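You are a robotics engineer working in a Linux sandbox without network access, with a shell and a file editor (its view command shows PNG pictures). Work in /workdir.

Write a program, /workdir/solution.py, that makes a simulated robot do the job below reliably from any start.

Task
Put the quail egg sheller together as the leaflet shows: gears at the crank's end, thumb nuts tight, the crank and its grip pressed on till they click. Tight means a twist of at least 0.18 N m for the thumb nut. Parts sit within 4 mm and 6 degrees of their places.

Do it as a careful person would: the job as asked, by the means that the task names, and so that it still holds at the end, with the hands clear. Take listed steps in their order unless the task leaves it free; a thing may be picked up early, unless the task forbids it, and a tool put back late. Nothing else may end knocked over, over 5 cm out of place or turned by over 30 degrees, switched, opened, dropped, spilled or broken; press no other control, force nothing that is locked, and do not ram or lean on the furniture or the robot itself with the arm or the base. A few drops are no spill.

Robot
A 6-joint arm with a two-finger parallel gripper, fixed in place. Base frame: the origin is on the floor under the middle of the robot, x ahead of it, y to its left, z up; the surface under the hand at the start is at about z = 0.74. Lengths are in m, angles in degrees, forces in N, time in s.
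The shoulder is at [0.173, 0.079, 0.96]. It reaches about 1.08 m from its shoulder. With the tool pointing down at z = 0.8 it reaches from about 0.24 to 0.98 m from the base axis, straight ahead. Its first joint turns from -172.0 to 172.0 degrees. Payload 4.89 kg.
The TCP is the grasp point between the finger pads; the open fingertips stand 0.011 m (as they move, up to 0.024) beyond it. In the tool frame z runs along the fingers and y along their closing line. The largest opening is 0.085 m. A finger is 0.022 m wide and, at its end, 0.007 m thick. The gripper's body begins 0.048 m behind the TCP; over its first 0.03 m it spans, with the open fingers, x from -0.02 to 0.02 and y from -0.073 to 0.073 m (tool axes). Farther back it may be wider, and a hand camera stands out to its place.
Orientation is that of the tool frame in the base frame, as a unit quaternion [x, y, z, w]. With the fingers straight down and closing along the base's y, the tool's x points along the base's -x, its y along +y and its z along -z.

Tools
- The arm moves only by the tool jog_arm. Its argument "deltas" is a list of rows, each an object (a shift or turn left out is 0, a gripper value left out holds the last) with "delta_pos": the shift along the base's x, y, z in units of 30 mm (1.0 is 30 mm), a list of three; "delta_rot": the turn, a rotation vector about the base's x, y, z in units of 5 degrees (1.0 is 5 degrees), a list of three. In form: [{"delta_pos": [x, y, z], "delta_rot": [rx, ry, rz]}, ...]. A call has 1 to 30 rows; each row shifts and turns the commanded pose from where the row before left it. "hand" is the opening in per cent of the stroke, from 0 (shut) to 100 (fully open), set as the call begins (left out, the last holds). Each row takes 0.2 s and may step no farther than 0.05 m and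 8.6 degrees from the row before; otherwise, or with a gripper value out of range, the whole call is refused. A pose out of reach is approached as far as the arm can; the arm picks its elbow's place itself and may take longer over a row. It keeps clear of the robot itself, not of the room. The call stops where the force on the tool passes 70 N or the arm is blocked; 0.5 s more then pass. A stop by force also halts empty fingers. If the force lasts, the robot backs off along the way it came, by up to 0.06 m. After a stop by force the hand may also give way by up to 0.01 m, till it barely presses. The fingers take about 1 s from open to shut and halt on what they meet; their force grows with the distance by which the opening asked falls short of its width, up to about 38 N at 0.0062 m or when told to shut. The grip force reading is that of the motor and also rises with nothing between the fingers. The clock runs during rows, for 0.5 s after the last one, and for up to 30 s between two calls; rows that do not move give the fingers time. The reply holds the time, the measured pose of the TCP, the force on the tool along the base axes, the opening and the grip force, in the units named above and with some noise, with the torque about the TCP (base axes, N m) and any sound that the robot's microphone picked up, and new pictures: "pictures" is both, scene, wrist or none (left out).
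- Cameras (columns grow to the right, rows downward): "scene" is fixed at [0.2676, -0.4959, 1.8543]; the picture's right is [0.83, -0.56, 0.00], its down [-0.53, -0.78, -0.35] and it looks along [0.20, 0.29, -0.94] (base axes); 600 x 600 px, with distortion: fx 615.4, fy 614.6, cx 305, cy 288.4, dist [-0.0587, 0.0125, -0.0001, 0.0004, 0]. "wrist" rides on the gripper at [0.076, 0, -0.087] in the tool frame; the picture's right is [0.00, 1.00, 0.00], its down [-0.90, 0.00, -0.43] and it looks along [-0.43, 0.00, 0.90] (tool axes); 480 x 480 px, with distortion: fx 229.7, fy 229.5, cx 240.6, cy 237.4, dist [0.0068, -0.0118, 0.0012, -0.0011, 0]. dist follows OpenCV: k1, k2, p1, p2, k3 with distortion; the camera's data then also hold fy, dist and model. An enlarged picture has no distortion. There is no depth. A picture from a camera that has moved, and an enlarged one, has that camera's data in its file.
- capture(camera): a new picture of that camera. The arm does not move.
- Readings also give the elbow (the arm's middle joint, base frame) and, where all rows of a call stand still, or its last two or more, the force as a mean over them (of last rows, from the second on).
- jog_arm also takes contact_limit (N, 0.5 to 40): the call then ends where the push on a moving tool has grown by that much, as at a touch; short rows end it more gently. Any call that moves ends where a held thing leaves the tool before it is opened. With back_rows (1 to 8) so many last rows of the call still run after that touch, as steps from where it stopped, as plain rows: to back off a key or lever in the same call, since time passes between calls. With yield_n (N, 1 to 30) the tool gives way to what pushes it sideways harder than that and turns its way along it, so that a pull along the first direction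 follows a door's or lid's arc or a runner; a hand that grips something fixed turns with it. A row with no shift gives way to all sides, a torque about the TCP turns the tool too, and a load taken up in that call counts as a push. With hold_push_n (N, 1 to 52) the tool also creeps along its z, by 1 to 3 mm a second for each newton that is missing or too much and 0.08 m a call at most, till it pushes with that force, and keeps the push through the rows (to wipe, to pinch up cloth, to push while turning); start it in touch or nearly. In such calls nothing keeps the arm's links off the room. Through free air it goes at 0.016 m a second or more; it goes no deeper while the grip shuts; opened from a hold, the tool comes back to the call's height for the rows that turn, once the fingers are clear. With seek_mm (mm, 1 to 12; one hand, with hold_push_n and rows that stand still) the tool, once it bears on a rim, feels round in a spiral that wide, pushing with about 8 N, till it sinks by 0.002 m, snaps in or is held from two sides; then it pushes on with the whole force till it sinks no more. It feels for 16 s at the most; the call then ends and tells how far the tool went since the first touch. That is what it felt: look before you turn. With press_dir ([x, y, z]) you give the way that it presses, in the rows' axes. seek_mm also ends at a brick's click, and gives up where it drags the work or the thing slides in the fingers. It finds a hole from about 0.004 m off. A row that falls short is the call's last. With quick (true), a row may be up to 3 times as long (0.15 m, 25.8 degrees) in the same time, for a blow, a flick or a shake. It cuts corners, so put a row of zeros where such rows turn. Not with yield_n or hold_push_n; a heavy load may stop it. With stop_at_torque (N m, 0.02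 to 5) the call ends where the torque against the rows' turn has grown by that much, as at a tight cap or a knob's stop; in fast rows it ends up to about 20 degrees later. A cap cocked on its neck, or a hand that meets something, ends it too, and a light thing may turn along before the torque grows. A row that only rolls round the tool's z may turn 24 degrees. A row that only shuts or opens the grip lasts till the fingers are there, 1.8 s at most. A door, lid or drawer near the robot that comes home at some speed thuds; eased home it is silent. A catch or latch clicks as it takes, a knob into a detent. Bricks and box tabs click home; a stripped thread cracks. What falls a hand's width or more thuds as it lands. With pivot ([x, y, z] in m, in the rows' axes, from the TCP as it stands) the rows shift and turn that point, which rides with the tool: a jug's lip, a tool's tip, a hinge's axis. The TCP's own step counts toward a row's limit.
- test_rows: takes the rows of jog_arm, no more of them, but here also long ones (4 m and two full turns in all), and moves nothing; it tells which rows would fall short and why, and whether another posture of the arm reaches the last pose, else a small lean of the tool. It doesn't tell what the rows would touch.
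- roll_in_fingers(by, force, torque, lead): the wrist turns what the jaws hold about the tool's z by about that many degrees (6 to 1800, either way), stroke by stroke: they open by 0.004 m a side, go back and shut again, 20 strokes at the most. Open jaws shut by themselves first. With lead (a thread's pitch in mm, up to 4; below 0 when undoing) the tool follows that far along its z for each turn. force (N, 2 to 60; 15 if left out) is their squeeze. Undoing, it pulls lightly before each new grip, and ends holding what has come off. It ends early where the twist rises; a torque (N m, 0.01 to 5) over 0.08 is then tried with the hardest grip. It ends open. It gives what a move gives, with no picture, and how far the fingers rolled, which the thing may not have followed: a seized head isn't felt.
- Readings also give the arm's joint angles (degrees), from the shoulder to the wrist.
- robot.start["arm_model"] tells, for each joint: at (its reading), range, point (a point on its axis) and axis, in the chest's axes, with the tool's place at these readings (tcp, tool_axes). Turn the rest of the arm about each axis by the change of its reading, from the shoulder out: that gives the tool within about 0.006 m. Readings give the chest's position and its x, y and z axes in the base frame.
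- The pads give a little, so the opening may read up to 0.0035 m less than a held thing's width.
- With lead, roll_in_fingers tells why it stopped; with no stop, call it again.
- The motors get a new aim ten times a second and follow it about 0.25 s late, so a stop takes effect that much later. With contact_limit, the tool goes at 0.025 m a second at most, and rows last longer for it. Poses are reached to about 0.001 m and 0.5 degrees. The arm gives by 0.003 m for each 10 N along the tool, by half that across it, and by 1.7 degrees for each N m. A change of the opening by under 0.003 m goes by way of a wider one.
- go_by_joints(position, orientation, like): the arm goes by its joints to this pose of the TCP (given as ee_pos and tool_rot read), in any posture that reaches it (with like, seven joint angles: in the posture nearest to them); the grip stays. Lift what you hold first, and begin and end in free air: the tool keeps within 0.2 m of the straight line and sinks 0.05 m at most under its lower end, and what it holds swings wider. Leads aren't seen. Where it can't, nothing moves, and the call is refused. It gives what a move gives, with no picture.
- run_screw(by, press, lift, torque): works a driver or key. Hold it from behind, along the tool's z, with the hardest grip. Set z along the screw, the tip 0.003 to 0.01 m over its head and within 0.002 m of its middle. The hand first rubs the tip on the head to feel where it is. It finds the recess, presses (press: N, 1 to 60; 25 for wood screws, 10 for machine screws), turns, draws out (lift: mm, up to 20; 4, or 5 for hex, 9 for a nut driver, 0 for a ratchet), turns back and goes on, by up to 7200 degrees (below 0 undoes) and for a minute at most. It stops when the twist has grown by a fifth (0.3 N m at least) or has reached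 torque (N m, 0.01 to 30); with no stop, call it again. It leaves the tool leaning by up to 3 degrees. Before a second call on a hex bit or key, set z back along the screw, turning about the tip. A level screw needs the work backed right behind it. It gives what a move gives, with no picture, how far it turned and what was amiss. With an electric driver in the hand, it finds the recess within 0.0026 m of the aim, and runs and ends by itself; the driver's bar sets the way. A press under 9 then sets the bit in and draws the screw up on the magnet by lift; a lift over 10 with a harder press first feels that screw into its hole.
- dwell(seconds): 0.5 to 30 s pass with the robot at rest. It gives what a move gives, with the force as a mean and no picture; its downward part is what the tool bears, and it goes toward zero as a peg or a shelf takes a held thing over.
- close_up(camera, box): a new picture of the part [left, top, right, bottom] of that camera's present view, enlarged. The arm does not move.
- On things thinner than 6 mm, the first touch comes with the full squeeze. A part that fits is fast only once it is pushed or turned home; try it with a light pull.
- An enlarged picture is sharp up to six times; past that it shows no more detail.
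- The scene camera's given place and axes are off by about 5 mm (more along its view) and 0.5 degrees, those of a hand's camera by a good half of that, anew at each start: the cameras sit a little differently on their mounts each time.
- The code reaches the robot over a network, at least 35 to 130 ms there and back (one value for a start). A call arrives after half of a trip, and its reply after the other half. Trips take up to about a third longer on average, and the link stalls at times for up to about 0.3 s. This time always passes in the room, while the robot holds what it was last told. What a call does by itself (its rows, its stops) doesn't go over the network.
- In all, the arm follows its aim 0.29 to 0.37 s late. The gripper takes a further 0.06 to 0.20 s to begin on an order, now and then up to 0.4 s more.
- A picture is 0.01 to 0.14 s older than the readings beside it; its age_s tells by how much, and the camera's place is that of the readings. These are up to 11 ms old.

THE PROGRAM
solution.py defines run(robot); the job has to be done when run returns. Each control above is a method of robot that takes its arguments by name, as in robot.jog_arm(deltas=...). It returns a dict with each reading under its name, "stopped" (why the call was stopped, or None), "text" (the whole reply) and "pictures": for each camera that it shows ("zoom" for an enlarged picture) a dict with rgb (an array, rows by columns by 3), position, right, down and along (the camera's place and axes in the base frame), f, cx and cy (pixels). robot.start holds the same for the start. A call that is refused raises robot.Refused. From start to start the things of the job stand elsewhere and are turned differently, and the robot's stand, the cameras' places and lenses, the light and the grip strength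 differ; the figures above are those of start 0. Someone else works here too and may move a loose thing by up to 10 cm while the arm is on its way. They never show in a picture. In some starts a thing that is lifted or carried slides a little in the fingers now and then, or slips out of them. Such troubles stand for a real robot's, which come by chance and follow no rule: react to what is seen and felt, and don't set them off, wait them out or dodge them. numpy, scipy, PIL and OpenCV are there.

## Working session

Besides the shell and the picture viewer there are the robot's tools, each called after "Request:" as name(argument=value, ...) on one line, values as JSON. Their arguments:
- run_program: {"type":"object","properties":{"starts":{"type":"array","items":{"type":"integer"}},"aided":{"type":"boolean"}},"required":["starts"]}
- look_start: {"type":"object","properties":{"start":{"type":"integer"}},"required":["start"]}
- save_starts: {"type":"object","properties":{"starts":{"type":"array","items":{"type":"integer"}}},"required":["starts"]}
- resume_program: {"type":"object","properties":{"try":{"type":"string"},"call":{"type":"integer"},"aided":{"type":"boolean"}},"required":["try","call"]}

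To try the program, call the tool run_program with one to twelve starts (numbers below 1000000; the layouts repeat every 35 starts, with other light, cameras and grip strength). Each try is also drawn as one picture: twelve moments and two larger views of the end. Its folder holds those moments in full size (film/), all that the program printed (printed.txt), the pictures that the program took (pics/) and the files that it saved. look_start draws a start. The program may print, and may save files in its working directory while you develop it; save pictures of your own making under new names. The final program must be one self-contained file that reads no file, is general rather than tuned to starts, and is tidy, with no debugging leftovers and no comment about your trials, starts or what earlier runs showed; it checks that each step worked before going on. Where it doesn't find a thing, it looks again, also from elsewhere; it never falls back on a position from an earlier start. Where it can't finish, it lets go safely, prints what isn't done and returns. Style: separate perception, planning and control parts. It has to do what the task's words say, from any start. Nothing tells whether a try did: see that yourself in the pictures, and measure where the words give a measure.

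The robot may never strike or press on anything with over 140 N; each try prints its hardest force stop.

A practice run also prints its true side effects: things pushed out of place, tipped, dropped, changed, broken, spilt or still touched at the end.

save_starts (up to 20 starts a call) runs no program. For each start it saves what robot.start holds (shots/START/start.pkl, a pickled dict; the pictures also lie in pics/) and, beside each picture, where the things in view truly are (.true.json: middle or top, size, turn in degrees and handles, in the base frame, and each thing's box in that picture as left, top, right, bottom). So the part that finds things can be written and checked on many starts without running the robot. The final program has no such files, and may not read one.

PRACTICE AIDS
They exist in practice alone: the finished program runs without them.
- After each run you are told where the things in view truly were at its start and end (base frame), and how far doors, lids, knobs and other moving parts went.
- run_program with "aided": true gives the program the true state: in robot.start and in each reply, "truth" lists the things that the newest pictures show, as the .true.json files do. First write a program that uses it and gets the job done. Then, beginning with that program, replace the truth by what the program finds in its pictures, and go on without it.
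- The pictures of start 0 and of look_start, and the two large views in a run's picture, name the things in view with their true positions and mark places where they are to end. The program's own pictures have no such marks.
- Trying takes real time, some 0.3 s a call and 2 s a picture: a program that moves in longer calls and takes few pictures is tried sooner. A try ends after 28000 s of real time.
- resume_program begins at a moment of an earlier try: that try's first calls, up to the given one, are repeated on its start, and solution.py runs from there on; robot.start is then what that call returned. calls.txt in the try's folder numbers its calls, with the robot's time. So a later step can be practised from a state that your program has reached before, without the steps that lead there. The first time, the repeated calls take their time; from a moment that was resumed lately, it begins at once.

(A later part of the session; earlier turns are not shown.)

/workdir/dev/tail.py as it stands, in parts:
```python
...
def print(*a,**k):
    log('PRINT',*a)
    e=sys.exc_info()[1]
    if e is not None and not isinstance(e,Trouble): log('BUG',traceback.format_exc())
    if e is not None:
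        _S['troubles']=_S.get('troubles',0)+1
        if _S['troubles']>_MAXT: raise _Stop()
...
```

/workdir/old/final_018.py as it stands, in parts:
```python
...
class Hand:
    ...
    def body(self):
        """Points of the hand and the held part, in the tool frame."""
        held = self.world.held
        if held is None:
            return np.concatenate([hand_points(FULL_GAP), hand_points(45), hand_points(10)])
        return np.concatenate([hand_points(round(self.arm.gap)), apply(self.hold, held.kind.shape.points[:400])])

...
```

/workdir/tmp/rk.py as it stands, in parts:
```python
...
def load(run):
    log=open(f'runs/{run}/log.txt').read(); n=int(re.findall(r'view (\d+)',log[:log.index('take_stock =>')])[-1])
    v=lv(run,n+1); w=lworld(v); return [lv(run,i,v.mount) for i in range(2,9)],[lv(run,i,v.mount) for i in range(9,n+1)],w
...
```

```bash
cd /workdir && cat src/i_job.py
```

```text
# ==================================================================================================
# The job
# ==================================================================================================

SURE = 0.42                     # the quality from which a thing counts as seen
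TIGHTENING = 0.24               # N m: the twist given to a nut, which has to bear 0.18
SLIDING = 20                    # N: under this push the fingers begin to slide down what they hold
PITCH = 1.0                     # of the studs' thread
OUTLOOKS = ((576, 0), (620, 110), (520, -110))
TROUBLES = (Trouble, ValueError, IndexError, cv2.error)
UNFASTENED = ("shaft", "hopper", "crank")       # parts that a mishap with the part on them can move


class Scout:
    """Moves the camera about to find things, and keeps the world up to date."""

    def __init__(self, hand):
        self.hand, self.arm, self.world = hand, hand.arm, hand.world
        self.mirages = []       # things that seemed to be there from afar, and were not

    def overview(self, x, sideways):
        """Pictures of the whole table from high above."""
        views, places = [], np.array([-520, -180, 160]) + sideways
        for y in places if self.arm.pose[1, 3] < places[1] else places[::-1]:
            for pitch, lefts in ((0, (0, 7 / 16)), (-25, (7 / 32,)))[:2 if y == places[1] else 1]:
                tool = tool_pose((x, y, self.world.table + 493), 0, pitch)
                while self.arm.kinematics.posture(tool) is None and tool[0, 3] > 400:
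                    tool[:2, 3] *= 0.97
                self.hand.go(tool, FULL_GAP)
                screens = [apply(self.arm.pose, screen) for screen in self.hand.screens()]
                views += [self.hand.eye.take((left, 0), 9 / 16, screens) for left in lefts]
        return views

    def chart(self, views, kind=None):
        if kind and kind.name == "leaflet":
            return Chart(views, (550, -500), (1100, 200), self.world.table, 4, kind.shape.radius)
        return Chart(views, (270, -850), (920, 420), self.world.table, 3, 200)

    def first_look(self):
        """Finds the frame, calibrates the camera on it, and then finds all the other things."""
        world = self.world
        self.arm.line(shift(z=max(world.table + 400 - self.arm.pose[2, 3], 0)) @ self.arm.aim, opening=FULL_GAP)
        for outlook in OUTLOOKS:
            views = self.overview(*outlook)
            if not world.seated:
                frames = spot(self.chart(views), views, KINDS["frame"], [], 1)[:2]
                frame = next((frame for frame in frames if self.calibrate(frame, views)), None)
                if frame is None:
                    continue
                world.things, world.seated = [frame], {"frame": frame}
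            self.take_stock(views)
            seen = [thing.kind for thing in world.things if thing.quality >= SURE or not thing.kind.level]
            if all(seen.count(kind) == kind.count for kind in KINDS.values() if kind.long):
                break
        if not world.seated:
            raise Trouble("the sheller's frame is not to be seen")

    def calibrate(self, frame, views):
        """Finds how the camera sits, and the table's height, from views of the frame; gives whether it could."""
        poses = []
        for yaw, pitch, aside in ((-90, 0, 0.3), (0, 24, 0), (0, -28, 0), (90, 0, 0.3), (90, 0, -0.3), (-90, 0, -0.3)):
            tool = tool_pose((0, 0, 0), yaw + heading(frame.centre), pitch)
            tool = shift(*frame.centre - apply(tool @ CAMERA_IN_TOOL, 330 * unit([aside, -0.35, 1]))) @ tool
            tool[2, 3] = max(tool[2, 3], self.world.table + 300)
            if self.arm.kinematics.posture(tool) is not None:
                poses.append(tool)
        near, mount = self.hand.visit(poses, frame.points, 20), self.hand.eye.mount
        frame.pose = refine(views + near, frame.kind.shape, frame.pose, spreads=(5, 4, 3, 2, 1, 0.5, 0.3),
                            count=500, mount=mount)
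        frame.quality = quality(near, frame.kind, frame.pose)
        if frame.quality < SURE:
            mount.offset = np.eye(4)
            return False
        self.world.table = apply(frame.pose, (-22, 0, 0))[2]
        frame.pose = shift(*frame.pose[:2, 3], self.world.table) @ turn(Z * heading(frame.pose[:3, 0]))
        return True

    def take_stock(self, views, thorough=()):
        """Keeps the loose things that the views bear out, and searches the views for the others."""
        world, chart = self.world, self.chart(views)
        for thing in world.without(*world.seated.values()):
            again = confirm(views, thing.kind, [thing.pose], world.without(thing), world.table)
            if not (thing.quality >= SURE if thing.kind.level else again and again[0].quality > 0.3):
                world.things.remove(thing)
        for kind in KINDS.values():
            wanted = kind.count - len(world.all(kind.name))
            if wanted:
                mirages = [thing for thing in self.mirages if thing.kind is kind]
                found = spot(self.chart(views, kind) if kind.name == "leaflet" else chart, views, kind, world.things,
                             wanted + len(mirages), kind.name in thorough)
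                found.sort(key=lambda thing: sum(length(thing.centre - other.centre) < 15 for other in mirages))
                world.things += [thing for thing in found if thing.quality > 0.2][:wanted]
        world.stale = False

    def study(self, thing):
        """Looks closely at a thing, and round it if it is gone, to learn just how it lies; gives whether it could."""
        world = self.world
        for reach in (20, 130, 20)[not thing.quality:]:
            views = self.hand.look_round(thing, reach + 10)
            found = examine(views, thing, world.without(thing), world.table, reach)
            if found.quality >= (SURE if reach == 20 else 0.25):
                thing.pose, thing.quality = found.pose, found.quality
                if reach == 20:
                    return True
            elif reach > 20:
                break
        return False

    def find(self, step):
        """A loose part for a step, looking again and from elsewhere if need be."""
        world = self.world

        def urgency(thing):
            """A fallen part comes first, then one by the seat, then the nearer one, but of the panes the rear one."""
            away = length(thing.centre - step.seat(world)[:3, 3]) > 90
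            return bool(thing.quality), away, -thing.centre[0] if thing.kind.thin else thing.centre[0]

        for outlook in (None, *OUTLOOKS)[world.stale:]:
            if outlook:
                views = self.overview(*outlook)
                self.look_at_sheller()
                self.take_stock(views, [step.kind])
            thing = min(world.loose(step.kind), key=urgency, default=None)
            if thing and self.study(thing):
                return thing
            if thing:
                world.things.remove(thing)
                self.mirages.append(thing)
        raise Trouble(f"the {step.kind} is not to be found")

    def track_sheller(self, views):
        """Brings the sheller's pose up to date; gives how far it has moved."""
        world, sheller = self.world, self.world.sheller()
        shape, screens = sheller.kind.shape, screens_near(sheller, world.without(*world.seated.values()))
        pose = refine(views, shape, sheller.pose, screens, LEVEL, count=1000)
        sheller.quality = support(views, shape, pose, screens, count=1000)
        if sheller.quality < SURE:
            found = examine(views, sheller, [], world.table, 130)
            if found.quality > sheller.quality:
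                pose, sheller.quality = refine(views, shape, found.pose, screens, LEVEL, count=1000), found.quality
        world.frame.quality = sheller.quality
        if sheller.quality < 0.3:
            world.stale = True
            raise Trouble("the sheller is not where it was")
        world.move_sheller(pose)
        return length(apply(pose, shape.corners) - apply(sheller.pose, shape.corners)).max()

    def look_at_sheller(self):
        """Views of the whole sheller, whose pose is brought up to date."""
        self.track_sheller(self.hand.look_round(self.world.frame, 110))
        views = self.hand.look_round(self.world.frame, 45)
        self.track_sheller(views)
        return views

    def look_in_seat(self, step, views):
        """Notes it if the views show that a part lost from the fingers has fallen into its seat."""
        world, seat = self.world, step.seat(self.world)
        for thing in (thing for thing in world.loose(step.kind) if not thing.quality):
            seen = on_seat(views, thing.kind, seat, seat, screens_near(Thing(thing.kind, seat), world.without(thing)))
            if seen.quality > (0.52 if "grey" in thing.kind.paint else 0.35):
                thing.pose, thing.quality = seen.pose, seen.quality
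                return

    def line_up(self, step, views):
        """From just over its seat, measures the held part and what it goes on; gives whether that is still there."""
        world, view = self.world, self.hand.look_at_held()
        sheller, base = world.sheller(), world.seated[step.base]
        if view.shows(sheller.points[:400]).mean() < 0.1 and world.held.kind.long:
            return True
        pose = refine([view], sheller.kind.shape, sheller.pose, (), Doubt((0.5, 0.5, 0.1), (0.02, 0.02, 0.05)),
                      (1, 0.5, 0.3), 1000)
        if support([view], sheller.kind.shape, pose, spread=0.8, count=1000) < 0.2:
            return False
        if base is world.frame:
            world.move_sheller(blend(sheller.pose, pose, 0.5))
        else:
            pose = refine([*views, view, view], base.kind.shape, base.pose, screens_near(base, world.without()),
                          Doubt((1, 1, 0.2), (0.3, 0.3, 3)), (1, 0.5, 0.3))
            base.pose = base.kind.nearest_like(pose, base.pose)
        return True


class Fitter:
    """Puts the parts in their places, one step after the other."""

    def __init__(self, hand, scout, steps):
        self.hand, self.scout, self.steps = hand, scout, {step.name: step for step in steps}
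        self.arm, self.world, self.planner = hand.arm, hand.world, hand.planner
        self.spoilt = []        # the grasps already tried in this step
        self.shifted = []       # and the neighbours already moved out of the way

    def assemble(self):
        """Fits the parts in their order, going back to any that is seen to have left its place."""
        for _ in range(len(self.steps) + 8):
            step = next((step for name, step in self.steps.items() if name not in self.world.seated), None)
            if step:
                self.do(step)
            elif self.inspect():
                return
        raise Trouble("the parts do not stay in their places")

    def do(self, step):
        """Fits one part, trying again after whatever goes wrong, unless what it goes on has come off."""
        self.spoilt, self.shifted, troubles, troubled = [], [], [], False
        for _ in range(12):
            try:
                if troubled:
                    self.scout.look_in_seat(step, self.scout.look_at_sheller())
                thing = self.scout.find(step)
                if troubled and step.base in UNFASTENED and not step.begun(self.world, thing):
                    if not self.stays(self.steps[step.base]):
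                        del self.world.seated[step.base]
                        return
                troubled = False
                if self.fit(step, thing):
                    self.world.seated[step.name] = thing
                    return
            except TROUBLES as trouble:
                print(f"{step.name}: {trouble}")
                self.hand.let_go()
                self.world.stale |= troubles.count(str(trouble)) > 1
                troubles, troubled = troubles + [str(trouble)], True
        raise Trouble(f"the {step.name} could not be fitted")

    def fit(self, step, thing):
        """Brings a part to its seat, or else a move nearer to that; gives whether it sits."""
        hand, kind, seat = self.hand, thing.kind, step.seat(self.world)
        if not step.finish and np.less(kind.apart(thing.pose, seat), (3, 5)).all():
            thing.pose = kind.nearest_like(thing.pose, seat)
            return True
        reaches = self.planner.to_seat(thing, step, self.spoilt)
        if reaches is None:
            self.make_way(step, thing)
            return False
        reach, begun = reaches[0], step.finish and step.begun(self.world, thing)
        self.spoilt.append(reach.grasp)
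        hand.take(thing, reach)
        if not begun:
            hand.lift()
            reach = self.insert(step, reaches[1])
        fast = self.screw() if step.finish == "screw" else self.click(step) if step.finish == "click" else True
        if step.finish == "click" and not (fast or begun):
            raise Trouble("it does not click on")
        hand.release(max(reach.opening, self.arm.gap))
        if not self.sits(step, thing, hand.look_round(thing, 20)):
            raise Trouble("it does not sit in its place")
        if not fast:
            raise Trouble("it is not fast yet")
        return True

    def insert(self, step, reach):
        """Carries the held part to the sheller and lowers it till it is guided; gives the reach that it took."""
        hand, world, held = self.hand, self.world, self.world.held
        for _ in range(4):
            sheller = world.sheller()
            above = sheller.points[:, 2].max() + 12 - apply(reach.tool, hand.body())[:, 2].min()
            poses = self.planner.side_views(shift(z=above) @ reach.tool, hand.body(), hand.screens(), sheller)
            views = hand.visit(poses, sheller.points, 30)
            moved = self.scout.track_sheller(views)
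            reach = self.replan(step, reach)
            if moved > 15:
                continue
            hand.go(shift(z=step.gates[0] + 26) @ reach.tool)
            if not self.scout.line_up(step, views):
                continue
            reach = self.replan(step, reach)
            if hand.lower(reach.tool, step.gates, reach.rise or (4 if step.finish else -1.5), step.guided):
                return reach
            if held.kind.thin:
                break
            hand.lift()
        raise Trouble("it does not go in")

    def replan(self, step, reach):
        """The reach to the seat for the part as it now lies in the fingers."""
        reach = self.planner.seat_site(self.world.held, step, reach.pose).best(self.hand.grasp)
        if reach is None:
            raise Trouble("it cannot be fitted as it lies in the fingers")
        return reach

    def screw(self):
        """Runs the held nut down; gives whether a fresh grip with the tightening twist then hardly turns it."""
        for _ in range(10):
            stopped = self.arm.roll(1800, torque=TIGHTENING, lead=PITCH)
            if "torque asked" in stopped and self.arm.rolled < 20:
                return True
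            if "nothing" in stopped:
                break
        return False

    def click(self, step):
        """Presses the held part on; gives whether it clicked, or is home already."""
        arm, hand, kind = self.arm, self.hand, self.world.held.kind
        tool, height = kind.nearest_like(step.seat(self.world), arm.pose @ hand.hold) @ inverse(hand.hold), 0.0
        if turned(tool, arm.aim) > 2:
            arm.line(shift(z=arm.aim[2, 3] - tool[2, 3]) @ tool, 1, contact_limit=10)
        for force in (8, 14, 14, SLIDING):
            arm.rest(8, hold_push_n=force, **({"seek_mm": 3} if height > step.gates[0] - 3 else {}))
            height = arm.pose[2, 3] - tool[2, 3] if force < SLIDING else height
            if arm.clicked or height < -4:
                break
        home = arm.clicked or abs(height) < 3
        if home and step.base == "crank":
            self.turn_crank_back(tool)
        return home

    def turn_crank_back(self, tool):
        """Where pressing the grip on has turned the crank, leads it back by the grip to the tool's pose."""
        arm, way = self.arm, self.world.seated["crank"].pose[:3, 1]
        for _ in range(3):
            off = (tool - arm.pose)[:3, 3] @ way
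            if abs(off) > 1.3:
                arm.ease_off()
                arm.line(shift(*off * way) @ arm.aim, 1, contact_limit=4)

    def sits(self, step, thing, views):
        """Whether the views show a part in its place; its pose is brought up to date."""
        kind, seat = thing.kind, step.seat(self.world)
        seen = on_seat(views, kind, seat, thing.pose, screens_near(thing, self.world.without()))
        thing.pose, thing.quality = kind.nearest_like(seen.pose, seat), seen.quality
        return thing.quality > 0.35 and np.less(kind.apart(thing.pose, seat), (3, 4)).all()

    def stays(self, step, views=()):
        """Whether a fitted part is still in its place, by the views or else by a closer look."""
        thing = self.world.seated[step.name]
        return (views and self.sits(step, thing, views)) or self.sits(step, thing, self.hand.look_round(thing, 20))

    def make_way(self, step, thing):
        """Lays a part that cannot be fitted as it lies down in a better way, or takes a neighbour away from it."""
        world, skin = self.world, cKDTree(thing.points)
        for holder in world.all(thing.kind.holder) if thing.kind.props else ():
            self.scout.study(holder)
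        gaps = {other: skin.query(other.points[:200])[0].min()
                for other in world.without(thing, *world.seated.values(), *self.shifted)
                if not (other.kind.level or other.kind.holder)}
        for other in [thing] + sorted((other for other in gaps if gaps[other] < 60), key=gaps.get):
            if other is thing:
                reaches = self.planner.to_free_place(thing, self.spoilt, step)
            else:
                reaches = self.scout.study(other) and self.planner.to_free_place(other, self.spoilt)
            if reaches:
                self.spoilt.append(reaches[0].grasp)
                self.hand.take(other, reaches[0])
                self.hand.lift()
                self.hand.put_down(reaches[1])
                self.shifted.append(other)
                return
        world.stale = True
        raise Trouble("there is no way to take hold of it")

    def inspect(self):
        """Looks the finished sheller over; gives whether its outer parts are all in their places."""
        world, views = self.world, self.scout.look_at_sheller()
        world.seated["crank"].pose = self.steps["crank"].seat(world)        # the grip shows if it is turned
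        for step in (self.steps[name] for name in ("catcher", "stopper", "grip")):
            if not self.stays(step, views):
                for name in {step.name, step.base} - {"frame"}:
                    del world.seated[name]
                return False
        return True


def run(robot):
    hand = Hand(robot)
    scout, steps = Scout(hand), leaflet_steps(1)
    try:
        scout.first_look()
        steps = leaflet_steps(1 if hand.world.frame.pose[0, 1] > 0 else -1)
        Fitter(hand, scout, steps).assemble()
        print("The sheller is put together.")
    except TROUBLES as trouble:
        hand.let_go()
        hand.withdraw()
        missing = [step.name for step in steps if step.name not in hand.world.seated]
        print(f"Stopped: {trouble}. Not done: {', '.join(missing) or 'the last look at the sheller'}.")
```

```bash
cd /workdir && cat src/d_search.py
```

```text
# ==================================================================================================
# Perception: searching the table for a kind of thing
# ==================================================================================================

EDGE_WAYS, CHART_TOP = 12, 122.0
ON_SHELLER = (15, 60, COVER_TOP - 2)    # heights at which a fallen part can come to lie in or on the sheller
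OVERHEAD = Camera(from_axes(X, -Z, 3000 * Z), 1.0, (50, 50), (100, 100), Mount(), ())


class Stance:
    """A way for a thing to lie on level 0, with marks on its edges, on its skin and round it."""

    def __init__(self, shape, pose):
        self.pose = shift(*-apply(pose, shape.centre)[:2], -apply(pose, shape.corners)[:, 2].min()) @ pose
        points, tangents = outline(OVERHEAD, shape, self.pose, (), 300)
        marks = np.column_stack([apply(self.pose, points), tangents @ pose[:3, :3].T])
        marks = thinned(marks[(np.abs(marks[:, 5]) < 0.9) & (marks[:, 2] < CHART_TOP)], 30 + shape.radius / 2)
        self.edges, self.ways = marks[:, :3], heading(marks[:, 3:].T)
        points = apply(self.pose, shape.points)
        low = points[points[:, 2] < CHART_TOP]
        self.skin = low[:30]
        beyond = low + unit(low * (1, 1, 0)) * 12
        clear = cKDTree(points[:, :2]).query(beyond[:, :2])[0] > 8
        self.round = beyond[clear][:16]


@functools.lru_cache(maxsize=None)
def stances(kind, ups, tilts):
    """The stances of a kind for so many of its up directions, each tilted by these angles."""
    found = {}
    for up, tilt, way in itertools.product(kind.ups[:ups], tilts, range(90, 450, 180 if kind.long else 90)):
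        pose = turn(towards(way) * tilt) @ swing(up, Z)
        key = tuple(pose[2, :3].round(2)) if kind.axis is None else round(angle_between(pose[2, :3], kind.axis) / 3)
        found.setdefault(key, pose)
    return [Stance(kind.shape, pose) for pose in found.values()]


class Chart:
    """The colours and edges of some views, laid over a grid on the table at any height above it."""

    def __init__(self, views, low, high, table, cell, reach):
        self.table, self.cell, self.rise = table, cell, 5.0 if cell > 2 else 2.5
        self.rim = int((reach + 12) / cell) + 2
        self.corner = np.asarray(low, float) - self.rim * cell
        self.inner = ((np.asarray(high) - low) / cell).astype(int) + 1
        self.size = tuple(self.inner + 2 * self.rim)
        self.flats = [self._flatten(view) for view in views]
        self.layers = {}

    def _flatten(self, view):
        """A view's channels as they would lie on the table, the grid's corner there, and the eye."""
        eye, fine = view.pose[:3, 3], self.cell / 2
        box = np.array([self.corner, self.corner + np.array(self.size) * self.cell])
        box = np.clip(np.r_[box, box + (box - eye[:2]) * 0.4], eye[:2] - 650, eye[:2] + 650)
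        corner, size = box.min(0), (np.ptp(box, axis=0) / fine).astype(int) + 2
        lens = np.array([[view.f, 0, view.middle[0]], [0, view.f, view.middle[1]], [0, 0, 1]])
        grid = np.array([[fine, 0, corner[0]], [0, fine, corner[1]], [0, 0, self.table], [0, 0, 1]])
        blur = max(0.4 * fine * view.f / (eye[2] - self.table), 0.5)
        rgb, seen = (cv2.warpPerspective(image, lens @ inverse(view.pose)[:3] @ grid, tuple(size),
                                         flags=cv2.INTER_LINEAR | cv2.WARP_INVERSE_MAP)
                     for image in (cv2.GaussianBlur(view.rgb, (0, 0), blur), view.unscreened()))
        seen = cv2.erode(seen, np.ones((7, 7), np.uint8))

        def pooled(image):
            return cv2.GaussianBlur(image * seen, (0, 0), 1.2)[::2, ::2]

        tones = np.sqrt(rgb + np.float32(12)) * 22
        dx, dy = (cv2.Scharr(tones, -1, *order, scale=1 / 32) for order in ((1, 0), (0, 1)))
        xx, yy, xy = (pooled((a * b) @ np.ones(3, np.float32)) for a, b in ((dx, dx), (dy, dy), (dx, dy)))
        channels = {"seen": pooled(seen), "cos": (xx - yy) / (xx + yy + 60), "sin": 2 * xy / (xx + yy + 60)}
        channels.update({colour: pooled(image) for colour, image in likeness(rgb, COLOURS).items()})
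        return {name: (100 * image).astype(np.int16) for name, image in channels.items()}, corner, eye

    def layer(self, channel, level):
        """A channel in per cent: a colour's name, or the number of the way that an edge runs."""
        if (channel, level) not in self.layers:
            if len(self.layers) * np.prod(self.size) > 2.5e7:
                self.layers.clear()
            self.layers[channel, level] = self._draw(channel, level)
        return self.layers[channel, level]

    def _draw(self, channel, level):
        if not isinstance(channel, str):
            across = 2 * np.pi * channel / EDGE_WAYS + np.pi
            return cv2.addWeighted(self.layer("cos", level), np.cos(across),
                                   self.layer("sin", level), np.sin(across), 0)
        total = 0
        for channels, corner, eye in self.flats:
            grow = 1 / max(1 - level * self.rise / (eye[2] - self.table), 0.05)
            start = (eye[:2] + (self.corner - eye[:2]) * grow - corner) / self.cell
            total += cv2.warpAffine(channels[channel], np.column_stack([grow * np.eye(2), start]), self.size,
                                    flags=cv2.INTER_LINEAR | cv2.WARP_INVERSE_MAP)
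        return total if channel == "seen" else cv2.divide(total, self.layer("seen", level) + 30, scale=100)

    def _mean(self, channels, points):
        """For each place of the grid, the mean of these channels at these points round it."""
        total = np.zeros(self.inner[::-1], np.int16)
        cells = np.round(points / (self.cell, self.cell, self.rise)).astype(int) + (self.rim, self.rim, 0)
        columns, rows = self.inner.tolist()
        for channel, (x, y, level) in zip(channels, cells.tolist()):
            total += self.layer(channel, level)[y:y + rows, x:x + columns]
        return total * np.float32(0.01 / len(points))

    def guesses(self, kind, ups, tilts, heights, known=(), weight=lambda place: 1.0):
        """Poses at which the chart looks like a thing of this kind, the likeliest first."""
        free = np.ones(self.inner[::-1], np.float32)
        for thing in known:
            cells = np.round((thing.points[:, :2] - self.corner) / self.cell).astype(np.int32) - self.rim
            cv2.fillConvexPoly(free, cv2.convexHull(cells), 0.4)
        found = []
        for height, stance in itertools.product(heights, stances(kind, ups, tilts)):
            spins = kind.axis is None or abs(stance.pose[2, :3] @ kind.axis) < 0.999
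            for yaw in np.arange(*kind.yaws, np.clip(130 * self.cell / kind.shape.radius, 2, 20)) if spins else [0]:
                place = shift(z=height) @ turn(Z * yaw)
                score = self._score(kind, stance, place, yaw) * free
                for _ in range(2 if spins else 6):
                    _, best, _, cell = cv2.minMaxLoc(score)
                    spot = self.corner + np.add(cell, self.rim) * self.cell
                    found.append((best * weight(spot), shift(*spot, self.table) @ place @ stance.pose))
                    cv2.circle(score, cell, int(15 / self.cell), 0, -1)
        return [pose for _, pose in sorted(found, key=lambda guess: -guess[0])]

    def _score(self, kind, stance, place, yaw):
        channels = np.round((stance.ways + yaw) / 180 * EDGE_WAYS).astype(int) % EDGE_WAYS
        score = self._mean(channels.tolist(), apply(place, stance.edges)) + 0.1
        for colour, share in kind.paint.items():
            painted = self._mean(itertools.repeat(colour), apply(place, stance.skin))
            score *= np.clip(painted / share, 0.2, 1)
            if colour in ("wood", "dark"):
                score *= 1 - 0.8 * self._mean(itertools.repeat(colour), apply(place, stance.round))
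        return score * (0.1 + self._mean(itertools.repeat("ground"), apply(place, stance.round)) ** 2)


def quality(views, kind, pose, screens=()):
    """How well, from 0 to 1, the edges and colours in the views bear out a thing at a pose."""
    points = apply(pose, kind.shape.points[:150])
    colours = [sample(view.rgb, view.project(points)[None])[0, view.shows(points, screens)] for view in views]
    colours = np.concatenate(colours)
    if len(colours) < 15:
        return 0.0
    painted = min([1.0] + [shares.mean() / kind.paint[colour]
                           for colour, shares in likeness(colours, kind.paint).items()])
    return support(views, kind.shape, pose, screens) * (0.3 + 0.7 * painted)


def screens_near(thing, things):
    return [other.triangles for other in things if other is not thing
            and length(other.centre - thing.centre) < other.kind.shape.radius + thing.kind.shape.radius + 40]


class Occupied:
    """The room that the known things take up."""

    def __init__(self, things):
        self.tree = cKDTree(np.concatenate([np.zeros((1, 3))] + [thing.points for thing in things]))

    def clashes(self, kind, pose):
        points = apply(pose, kind.shape.points[:200])
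        upper = points[points[:, 2] >= np.median(points[:, 2])]
        return np.isfinite(self.tree.query(upper, distance_upper_bound=3.0)[0]).mean() > 0.45


def ground(points, things, table):
    """The height of the table, a board or the leaflet's stand under each point."""
    heights = np.full(len(points), table)
    for thing in things:
        if thing.kind.bears or thing.kind.name == "leaflet":
            flat, corners = apply(inverse(thing.pose), points)[:, :2], thing.kind.shape.corners[:, :2]
            over = np.all((flat > corners.min(0) + 4) & (flat < corners.max(0) - 4), axis=1)
            heights[over] = table + (BOARD if thing.kind.bears else 1.7 * flat[over, 1] - 5)
    return heights


def work_area(things):
    """The outline round those of the things that always stand flat on the table."""
    corners = [apply(thing.pose, thing.kind.shape.corners)[:, :2] for thing in things if thing.kind.level]
    return cv2.convexHull(np.concatenate(corners).astype(np.float32))


def nearness(kind, known):
    """A function of a place: 1 in and about the work area, less where a loose part would have strayed far from it."""
    if kind.level or sum(thing.kind.bears for thing in known) < 2:
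        return lambda place: 1.0
    area = work_area(known)
    return lambda place: np.interp(-cv2.pointPolygonTest(area, place[:2].tolist(), True), (100, 250), (1, 0.6))


def credit(views, thing, known, table):
    """A thing's quality, less where it would sink into the ground, lie far off or lie in an unusual way."""
    kind, points = thing.kind, thing.points
    sunk = max((ground(points, known, table) - points[:, 2]).max() - 2, 0)
    unusual = len(kind.ups) > 1 and angle_between(thing.pose[2, :3], kind.ups[0]) > 60
    likelihood = nearness(kind, known)(thing.centre) * ((0.8 if kind.long else 0.95) if unusual else 1.0)
    return quality(views, kind, thing.pose, screens_near(thing, known)) * max(1 - sunk / 20, 0) * likelihood


def unlike(kind, poses, distance, angle, count):
    """The first so many poses of which no two are both nearer and less turned than this."""
    kept = []
    for pose in poses:
        if len(kept) == count:
            break
        if not any(np.less(kind.apart(pose, other), (distance, angle)).all() for other in kept):
            kept.append(pose)
    return kept


def shortlist(kind, guesses, places, sides, variants):
    """For each of the likeliest places, the best guesses that differ much, and some that differ little."""
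    chosen, near = [], min(kind.shape.radius, 25)
    centres = np.array([apply(pose, kind.shape.centre)[:2] for pose in guesses])
    left = np.ones(len(guesses), bool)
    for _ in range(places):
        here = left & (length(centres - centres[left.argmax()]) < near)
        left &= ~here
        poses = [guesses[index] for index in np.flatnonzero(here)[:400]]
        chosen += unlike(kind, poses, np.inf, 65, sides) + unlike(kind, poses, 5, 10, variants + 1)[1:]
    return chosen


def confirm(views, kind, guesses, known, table):
    """Fits the guesses to the views, and gives those that clash with nothing as things, the best first."""
    occupied = Occupied([thing for thing in known if kind.level or not thing.kind.bears])
    doubt = LEVEL if kind.level else Doubt((8, 8, 4), (8, 8, 8))
    things = []
    for pose in guesses:
        thing = Thing(kind, pose)
        screens = screens_near(thing, known)
        showing = [view for view in views if view.contains(view.project(thing.points[:20])).mean() > 0.3]
        thing.pose = refine(showing, kind.shape, pose, screens, doubt, (3, 1.5, 0.5), 200)
        if showing and not occupied.clashes(kind, thing.pose):
            thing.quality = credit(showing, thing, known, table)
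            things.append(thing)
    return sorted(things, key=lambda thing: -thing.quality)


def spot(chart, views, kind, known, wanted, thorough=False):
    """The likeliest things of a kind on a chart of the whole table, each at a place of its own."""
    if kind.bears:
        return spot_holder(chart, views, kind, known)
    guesses = [thing.pose @ hold for thing in known if thing.kind.name == kind.holder for hold in kind.holds]
    if thorough or not guesses:
        ups = len(kind.ups) if thorough or kind.shape.radius < 20 else 1
        taken = [thing for thing in known if kind.level or not thing.kind.bears]
        charted = chart.guesses(kind, ups, (0,) if kind.long else (0, 18), kind.heights + ON_SHELLER * thorough, taken,
                                nearness(kind, known))
        guesses += shortlist(kind, charted, wanted + 2, 2 if kind.long else 3, 0)
    things = []
    for thing in confirm(views, kind, guesses, known, chart.table):
        if all(length(thing.centre - other.centre) > 18 for other in things):
            things.append(thing)
    return things


def spot_holder(chart, views, kind, known):
    """The likeliest poses of a board, whose parallel edges are easily taken for one another."""
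    table, held = chart.table, next(other for other in KINDS.values() if other.holder == kind.name)

    def merit(holder):
        return holder.quality + 0.5 * max([thing.quality for thing in spot(chart, views, held, [holder], 1)], default=0)

    charted = chart.guesses(kind, 1, (0,), kind.heights, [thing for thing in known if thing.kind.level])
    things = []
    for thing in confirm(views, kind, shortlist(kind, charted, 8, 2, 1), known, table)[:3]:
        slides = [thing.pose @ shift(y=step) for step in range(-35, 36, 7)]
        things += confirm(views, kind, slides, known, table)[:1]
    return sorted(things, key=merit, reverse=True)


def examine(views, thing, known, table, reach=20):
    """The thing as close views show it, however it lies within so far of where it is thought to be."""
    kind, centre = thing.kind, thing.centre[:2]
    chart = Chart(views, centre - reach, centre + reach, table, 2.5 if kind.long else 1.5, kind.shape.radius)
    foot = thing.points[:, 2].min() - table
    heights = (0, 5, 10) if not kind.long else kind.heights
    lost = reach > 20 and not kind.level
    if lost:
        heights = (*heights, *ON_SHELLER)
    elif foot > max(heights) + 6:
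        heights = (*heights, foot - 5, foot)
    tilts = (0,) if kind.level else (0, 5) if kind.long else (0, 12, 24) if kind.axis is not None else (0, 14)
    twins = [other for other in known if other.kind is kind and lost]
    charted = chart.guesses(kind, len(kind.ups), tilts, heights, twins)
    guesses = shortlist(kind, charted, 3 if lost else 1, 4, 3) + [thing.pose]
    guesses += [other.pose @ hold for other in known if other.kind.name == kind.holder for hold in kind.holds
                if kind.apart(other.pose @ hold, thing.pose)[0] < 16]
    found = confirm(views, kind, guesses, known, table)
    if not found:
        return Thing(kind, thing.pose)
    end_for_end = turn((Z if kind.long else found[0].pose[:3, 0]) * 180, found[0].centre) @ found[0].pose
    rivals = [rival for rival in found + confirm(views, kind, [end_for_end], known, table)
              if rival.quality >= 0.8 * found[0].quality]
    for rival in rivals:
        rival.pose = refine(views, kind.shape, rival.pose, screens_near(rival, known),
                            LEVEL if kind.level else Doubt(), (1, 0.5, 0.3))
        rival.quality = credit(views, rival, known, table)
    return settled(views, max(rivals, key=lambda rival: rival.quality), known, table)


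def settled(views, thing, known, table):
    """The thing standing flat on the ground, if the views allow that; else the thing as it is."""
    up = max((Z, -Z, Y, -Y), key=lambda way: way @ thing.pose[2, :3])
    if thing.kind.axis is X or angle_between(thing.pose[2, :3], up) > 7:
        return thing
    flat = Thing(thing.kind, swing(thing.pose[:3, :3] @ up, Z, thing.centre) @ thing.pose)
    fall = flat.points[:, 2].min() - ground(flat.points, known, table).max()
    if abs(fall) > 4:
        return thing
    flat.pose = refine(views, flat.kind.shape, shift(z=-fall) @ flat.pose, screens_near(flat, known), LEVEL)
    flat.quality = credit(views, flat, known, table)
    return flat if flat.quality > (0.85 if flat.kind.long else 0.97) * thing.quality else thing


def in_fingers(view, kind, pose, pinch):
    """A held thing as a view shows it: as it was grasped, unless it has plainly slid about the pinch."""
    edge_on = kind.thin and abs(pose[:3, 1] @ pinch[:3, 1]) > 0.9
    doubt = Doubt((1, 1, 0.05), (0.3, 0.02, 0.3), pinch) if edge_on else Doubt((1, 1, 0.2), (1, 0.2, 0.5), pinch)
    still = Thing(kind, refine([view], kind.shape, pose, (), doubt, (1, 0.5, 0.3), 500))
    doubt, slid = Doubt((4, 1, 4), (1, 5, 0.7) if kind.long else (2, 5, 4), pinch), []
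    for x, z, pitch in () if edge_on else itertools.product((-6, 0, 6), (-6, 0, 6), (-7, 0, 7)):
        guess = pinch @ shift(x, 0, z) @ turn(Y * pitch) @ inverse(pinch) @ pose
        slid.append(Thing(kind, refine([view], kind.shape, guess, (), doubt, (2, 1, 0.5, 0.3))))
    return likeliest([view], still, slid, (), 0.095 if kind.long else 0.03)


def on_seat(views, kind, seat, left_at, screens):
    """A fitted part as the views show it: on its seat, unless it plainly lies otherwise."""
    play = Doubt((1.5, 1.5, 0.3), (0.2, 0.2, 3))
    seated = Thing(kind, refine(views, kind.shape, seat, screens, play, (1, 0.5, 0.3), 500))
    swung = [seat @ turn(Z * yaw) for yaw in range(12, 360, 12) if kind.swivels]
    others = [Thing(kind, refine(views, kind.shape, guess, screens, Doubt((3, 3, 4), (4, 4, 5))))
              for guess in (left_at, shift(z=4) @ seat, shift(z=9) @ seat, *swung)]
    return likeliest(views, seated, others, screens, 0.07)


def likeliest(views, expected, others, screens, bonus):
    """The expected thing, unless the views bear out one of the others better by more than the bonus."""
    for thing in (expected, *others):
        thing.quality = quality(views, thing.kind, thing.pose, screens)
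    return max([expected, *others], key=lambda thing: thing.quality + bonus * (thing is expected))
```

```bash
cd /workdir && cat > tmp/t25.py <<'E'
import pickle,re,collections,numpy as np
np.set_printoptions(suppress=True,linewidth=200)
D=pickle.load(open('runs/022_start24/probe.pkl','rb'))+pickle.load(open('runs/022_start1/probe.pkl','rb'))
print(D[0][3],D[-1][3])
ok=np.array([('short' not in d[4] or 'no row' in d[4]) for d in D]); body=np.array(['body' in d[4] for d in D])&~ok
J=np.array([d[1] for d in D]); W=np.array([d[2] for d in D]); S=np.array([d[3] for d in D]); G=np.array([d[0] for d in D])
print(ok.sum(),body.sum())
R=W-S[:,None]
dist=np.linalg.norm(R,axis=2); ax=np.linalg.norm(R[...,:2],axis=2)
T=G[:,:3,3]-S
feats={f'd{i}':dist[:,i] for i in range(5)}; feats.update({f'a{i}':ax[:,i] for i in range(5)}); feats.update({f'j{i}':J[:,i] for i in range(6)}); feats.update({f'z{i}':R[:,i,2] for i in range(5)})
feats['dmin']=dist[:,1:].min(1); feats['amin']=ax[:,1:].min(1); feats['tcp']=np.linalg.norm(T,axis=1); feats['tcpa']=np.linalg.norm(T[:,:2],axis=1)
feats['b']=np.linalg.norm(W[:,1:,:2],axis=2).min(1); feats['tb']=np.linalg.norm(G[:,:2,3],axis=1)
left=ok|body
for it in range(5):
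    best=[]
    for n,f in feats.items():
        for sg in (1,-1):
            for t in np.percentile(f[left],np.linspace(0,100,401)):
                m=left&(sg*f<sg*t)
                best.append((body[m].sum()-0.7*ok[m].sum(),n,sg,t,body[m].sum(),ok[m].sum()))
    best.sort(reverse=True); b=best[0]; print(b); left&=~(b[2]*feats[b[1]]<b[2]*b[3])
print('left body',(body&left).sum())
for i in np.flatnonzero(body)[::5]: print(J[i].round(),G[i,:3,3].round(),dist[i].round(),ax[i].round(),R[i,:,2].round())
E
python tmp/t25.py; grep -n "_cramped\|STAND_RADIUS" old/final_018.py src/*.py; grep -n -A14 "def posture" old/final_018.py
```

```text
[ 60.1  -0.1 960.1] [ 59.8   0.1 959.9]
2706 156
(np.float64(48.5), 'd4', 1, np.float64(238.46677613990886), np.int64(73), np.int64(35))
(np.float64(8.9), 'dmin', 1, np.float64(148.53056629264444), np.int64(11), np.int64(3))
(np.float64(3.6), 'j0', -1, np.float64(51.15296933747382), np.int64(5), np.int64(2))
(np.float64(0.8000000000000007), 'j0', 1, np.float64(-112.85490113782787), np.int64(12), np.int64(16))
(np.float64(0.20000000000000018), 'z3', 1, np.float64(-59.99439366561076), np.int64(3), np.int64(4))
left body 52
[-158.  -82.  156.   62.   65. -135.] [ 142. -220.  889.] [196. 171. 185. 217. 188.] [137.  43.  82. 141. 179.] [140. 166. 166. 166.  55.]
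[-55. -33. 152.  86.  76. -43.] [255.  56. 872.] [214. 197. 210. 239. 213.] [ 27. 111. 132. 174. 212.] [212. 163. 163. 163.  27.]
[ 16. -52. 157. 115.  90. -15.] [198. 177. 897.] [191. 164. 178. 211. 220.] [ 53.  42.  82. 140. 206.] [183. 158. 158. 158.  77.]
[-84.  -2. 160. 157.  90. -94.] [ 218. -218.  781.] [181. 148. 164. 199. 272.] [ 96. 134. 151. 189. 269.] [153.  63.  63.  63. -37.]
[-11. -50. 149.  99.  90. -84.] [245. 100. 929.] [229. 219. 230. 257. 237.] [ 36.  62.  94. 148. 210.] [226. 210. 210. 210. 110.]
[-129.  -43.  146.   54.   68.   20.] [ 240. -134.  961.] [247. 244. 254. 278. 213.] [  7.  94. 117. 163. 194.] [247. 225. 225. 225.  89.]
[ 41. -21. 119. 102. 107.  19.] [ 286.  279. 1080.] [383. 417. 422. 437. 440.] [139. 236. 246. 271. 358.] [357. 343. 343. 343. 256.]
[ -14.  -51.  152.   96.   90. -117.] [223.  97. 905.] [217. 202. 214. 242. 216.] [ 43.  55.  89. 145. 198.] [212. 194. 194. 194.  86.]
[ 22. -57. 158. 117. 107.  16.] [212. 128. 920.] [187. 157. 172. 207. 205.] [ 69.  29.  76. 137. 183.] [174. 155. 155. 155.  91.]
[ 39. -29. 125.  94. 119. 108.] [ 264.  188. 1078.] [352. 379. 385. 402. 380.] [ 84. 181. 195. 225. 292.] [342. 332. 332. 332. 242.]
[-70. -50. 153. 103.  90. -14.] [ 240. -102.  904.] [212. 195. 207. 236. 224.] [ 38.  58.  91. 146. 207.] [208. 186. 186. 186.  86.]
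[-102.   -3.  152.  133.   95.   49.] [ 126. -224.  787.] [213. 197. 209. 238. 277.] [128. 177. 191. 222. 275.] [171.  86.  86.  86. -38.]
[ -4. -53. 160. 107.  90.  18.] [206. 125. 862.] [182. 149. 164. 200. 197.] [ 57.  38.  80. 139. 192.] [172. 144. 144. 144.  44.]
[-80. -71. 156.  78.  83.  81.] [230. -33. 886.] [199. 176. 190. 221. 177.] [109.  13.  71. 134. 165.] [167. 176. 176. 176.  66.]
[-82.   8. 143. 123.  97.  50.] [ 194. -206.  778.] [258. 259. 269. 292. 318.] [201. 248. 257. 281. 313.] [163.  77.  77.  77. -58.]
[-79. -58. 155.  97.  90. -63.] [ 216. -100.  897.] [202. 181. 194. 225. 201.] [ 69.  29.  76. 137. 185.] [190. 179. 179. 179.  79.]
[-23. -22. 148.  81.  76. -15.] [189. 152. 885.] [233. 225. 236. 262. 224.] [ 77. 156. 171. 205. 222.] [220. 162. 162. 162.  23.]
[-100.   -6.  159.  153.   90.  -74.] [ 151. -254.  791.] [184. 153. 169. 204. 271.] [ 91. 135. 152. 190. 270.] [161.  73.  73.  73. -27.]
[ -4. -57. 148.  91.  90.  84.] [205. 124. 944.] [236. 229. 239. 265. 229.] [ 63.  36.  79. 139. 191.] [227. 226. 226. 226. 126.]
[-48. -48. 160. 121.  88.   5.] [290. -43. 875.] [181. 147. 163. 199. 221.] [ 42.  50.  86. 143. 214.] [176. 139. 139. 139.  55.]
[-76. -62. 145.  83.  90. -94.] [217. -77. 964.] [249. 246. 256. 280. 228.] [ 85.  14.  72. 135. 175.] [234. 246. 246. 246. 146.]
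[-127.   14.  160.  150.   51.   88.] [ 194. -300.  770.] [180. 146. 162. 198. 298.] [134. 144. 160. 197. 284.] [120.  23.  23.  23. -88.]
[-67. -64. 147.  86.  88.  -6.] [235. -52. 953.] [238. 232. 242. 267. 222.] [ 90.  11.  71. 134. 177.] [220. 231. 231. 231. 135.]
[ 34. -33. 111. 107.  97. 121.] [ 297.  282. 1238.] [420. 462. 468. 481. 506.] [ 54. 149. 165. 200. 310.] [417. 438. 438. 438. 401.]
[-113.   -6.  159.  150.   79. -144.] [ 141. -270.  790.] [182. 149. 165. 200. 274.] [ 87. 131. 148. 187. 272.] [160.  72.  72.  72. -31.]
[ 54. -14. 120.  91. 135.  49.] [ 282.  241. 1074.] [376. 408. 414. 430. 415.] [177. 271. 280. 303. 356.] [332. 305. 305. 305. 212.]
[-114.   -2.  158.  110.   68.   12.] [ 242. -139.  797.] [188. 159. 174. 208. 236.] [106. 145. 161. 197. 225.] [155.  66.  66.  66. -71.]
[-36. -40. 158. 117.  90.  -0.] [278.   7. 861.] [189. 160. 175. 209. 222.] [ 16.  73. 101. 152. 218.] [188. 143. 143. 143.  43.]
[-126.  -17.  134.   70.   68.  -62.] [ 168. -234.  960.] [304. 319. 326. 346. 296.] [138. 225. 236. 262. 282.] [271. 225. 225. 225.  89.]
[ 57. -19. 118. 100. 151. -70.] [ 314.  252. 1189.] [389. 424. 430. 445. 461.] [150. 247. 257. 281. 351.] [359. 345. 345. 345. 298.]
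[-105.  -54.  156.   94.   68. -113.] [ 250. -164.  894.] [198. 174. 188. 220. 223.] [ 56.  41.  81. 140. 214.] [190. 169. 169. 169.  64.]
[ 66.   5. 154. 134. 148.  81.] [213. 170. 859.] [208. 189. 202. 232. 256.] [145. 181. 194. 225. 254.] [149.  57.  57.  57. -33.]
old/final_018.py:1075:WRIST_RADIUS, STAND_RADIUS = 60.0, 165.0
old/final_018.py:1132:        if joints is None or any(length(point[:2]) < STAND_RADIUS + WRIST_RADIUS and point[2] < self.points[0, 2] + 90
src/f_kin.py:8:WRIST_RADIUS, STAND_RADIUS = 60.0, 165.0
src/f_kin.py:65:        if joints is None or self._cramped(joints):
src/f_kin.py:71:    def _cramped(self, joints):
src/f_kin.py:75:        by_stand = (length(wrist[:, :2]) < WRIST_RADIUS + STAND_RADIUS) & (wrist[:, 2] < self.points[0, 2] + 90)
1127:    def posture(self, goal):
1128-        """The joint angles for a pose, elbow up, well within their ranges and clear of the stand, or None."""
1129-        swung = heading(goal[:3, 3] - self.points[0]) - heading(self.tool[:3, 3] - self.points[0])
1130-        spun = lean_and_yaw(goal)[1] - lean_and_yaw(self.tool)[1]
1131-        joints = self.solve(goal, self.zero + [swung, 0, 0, 0, 0, swung - spun])
1132-        if joints is None or any(length(point[:2]) < STAND_RADIUS + WRIST_RADIUS and point[2] < self.points[0, 2] + 90
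1133-                                 for point in self.wrist(joints)):
1134-            return None
1135-        joints[-1] = wrapped(joints[-1])
1136-        room = np.minimum(joints - self.limits[:, 0], self.limits[:, 1] - joints)
1137-        return joints if np.all(room > (8, 8, 4, 8, 8, 14)) and min(joints[[2, 4]]) > 18 else None
1138-
1139-    def wrist(self, joints):
1140-        """Points along the forearm's end and the wrist, each the middle of a ball of WRIST_RADIUS."""
1141-        points = self.forward(joints)[1]
```

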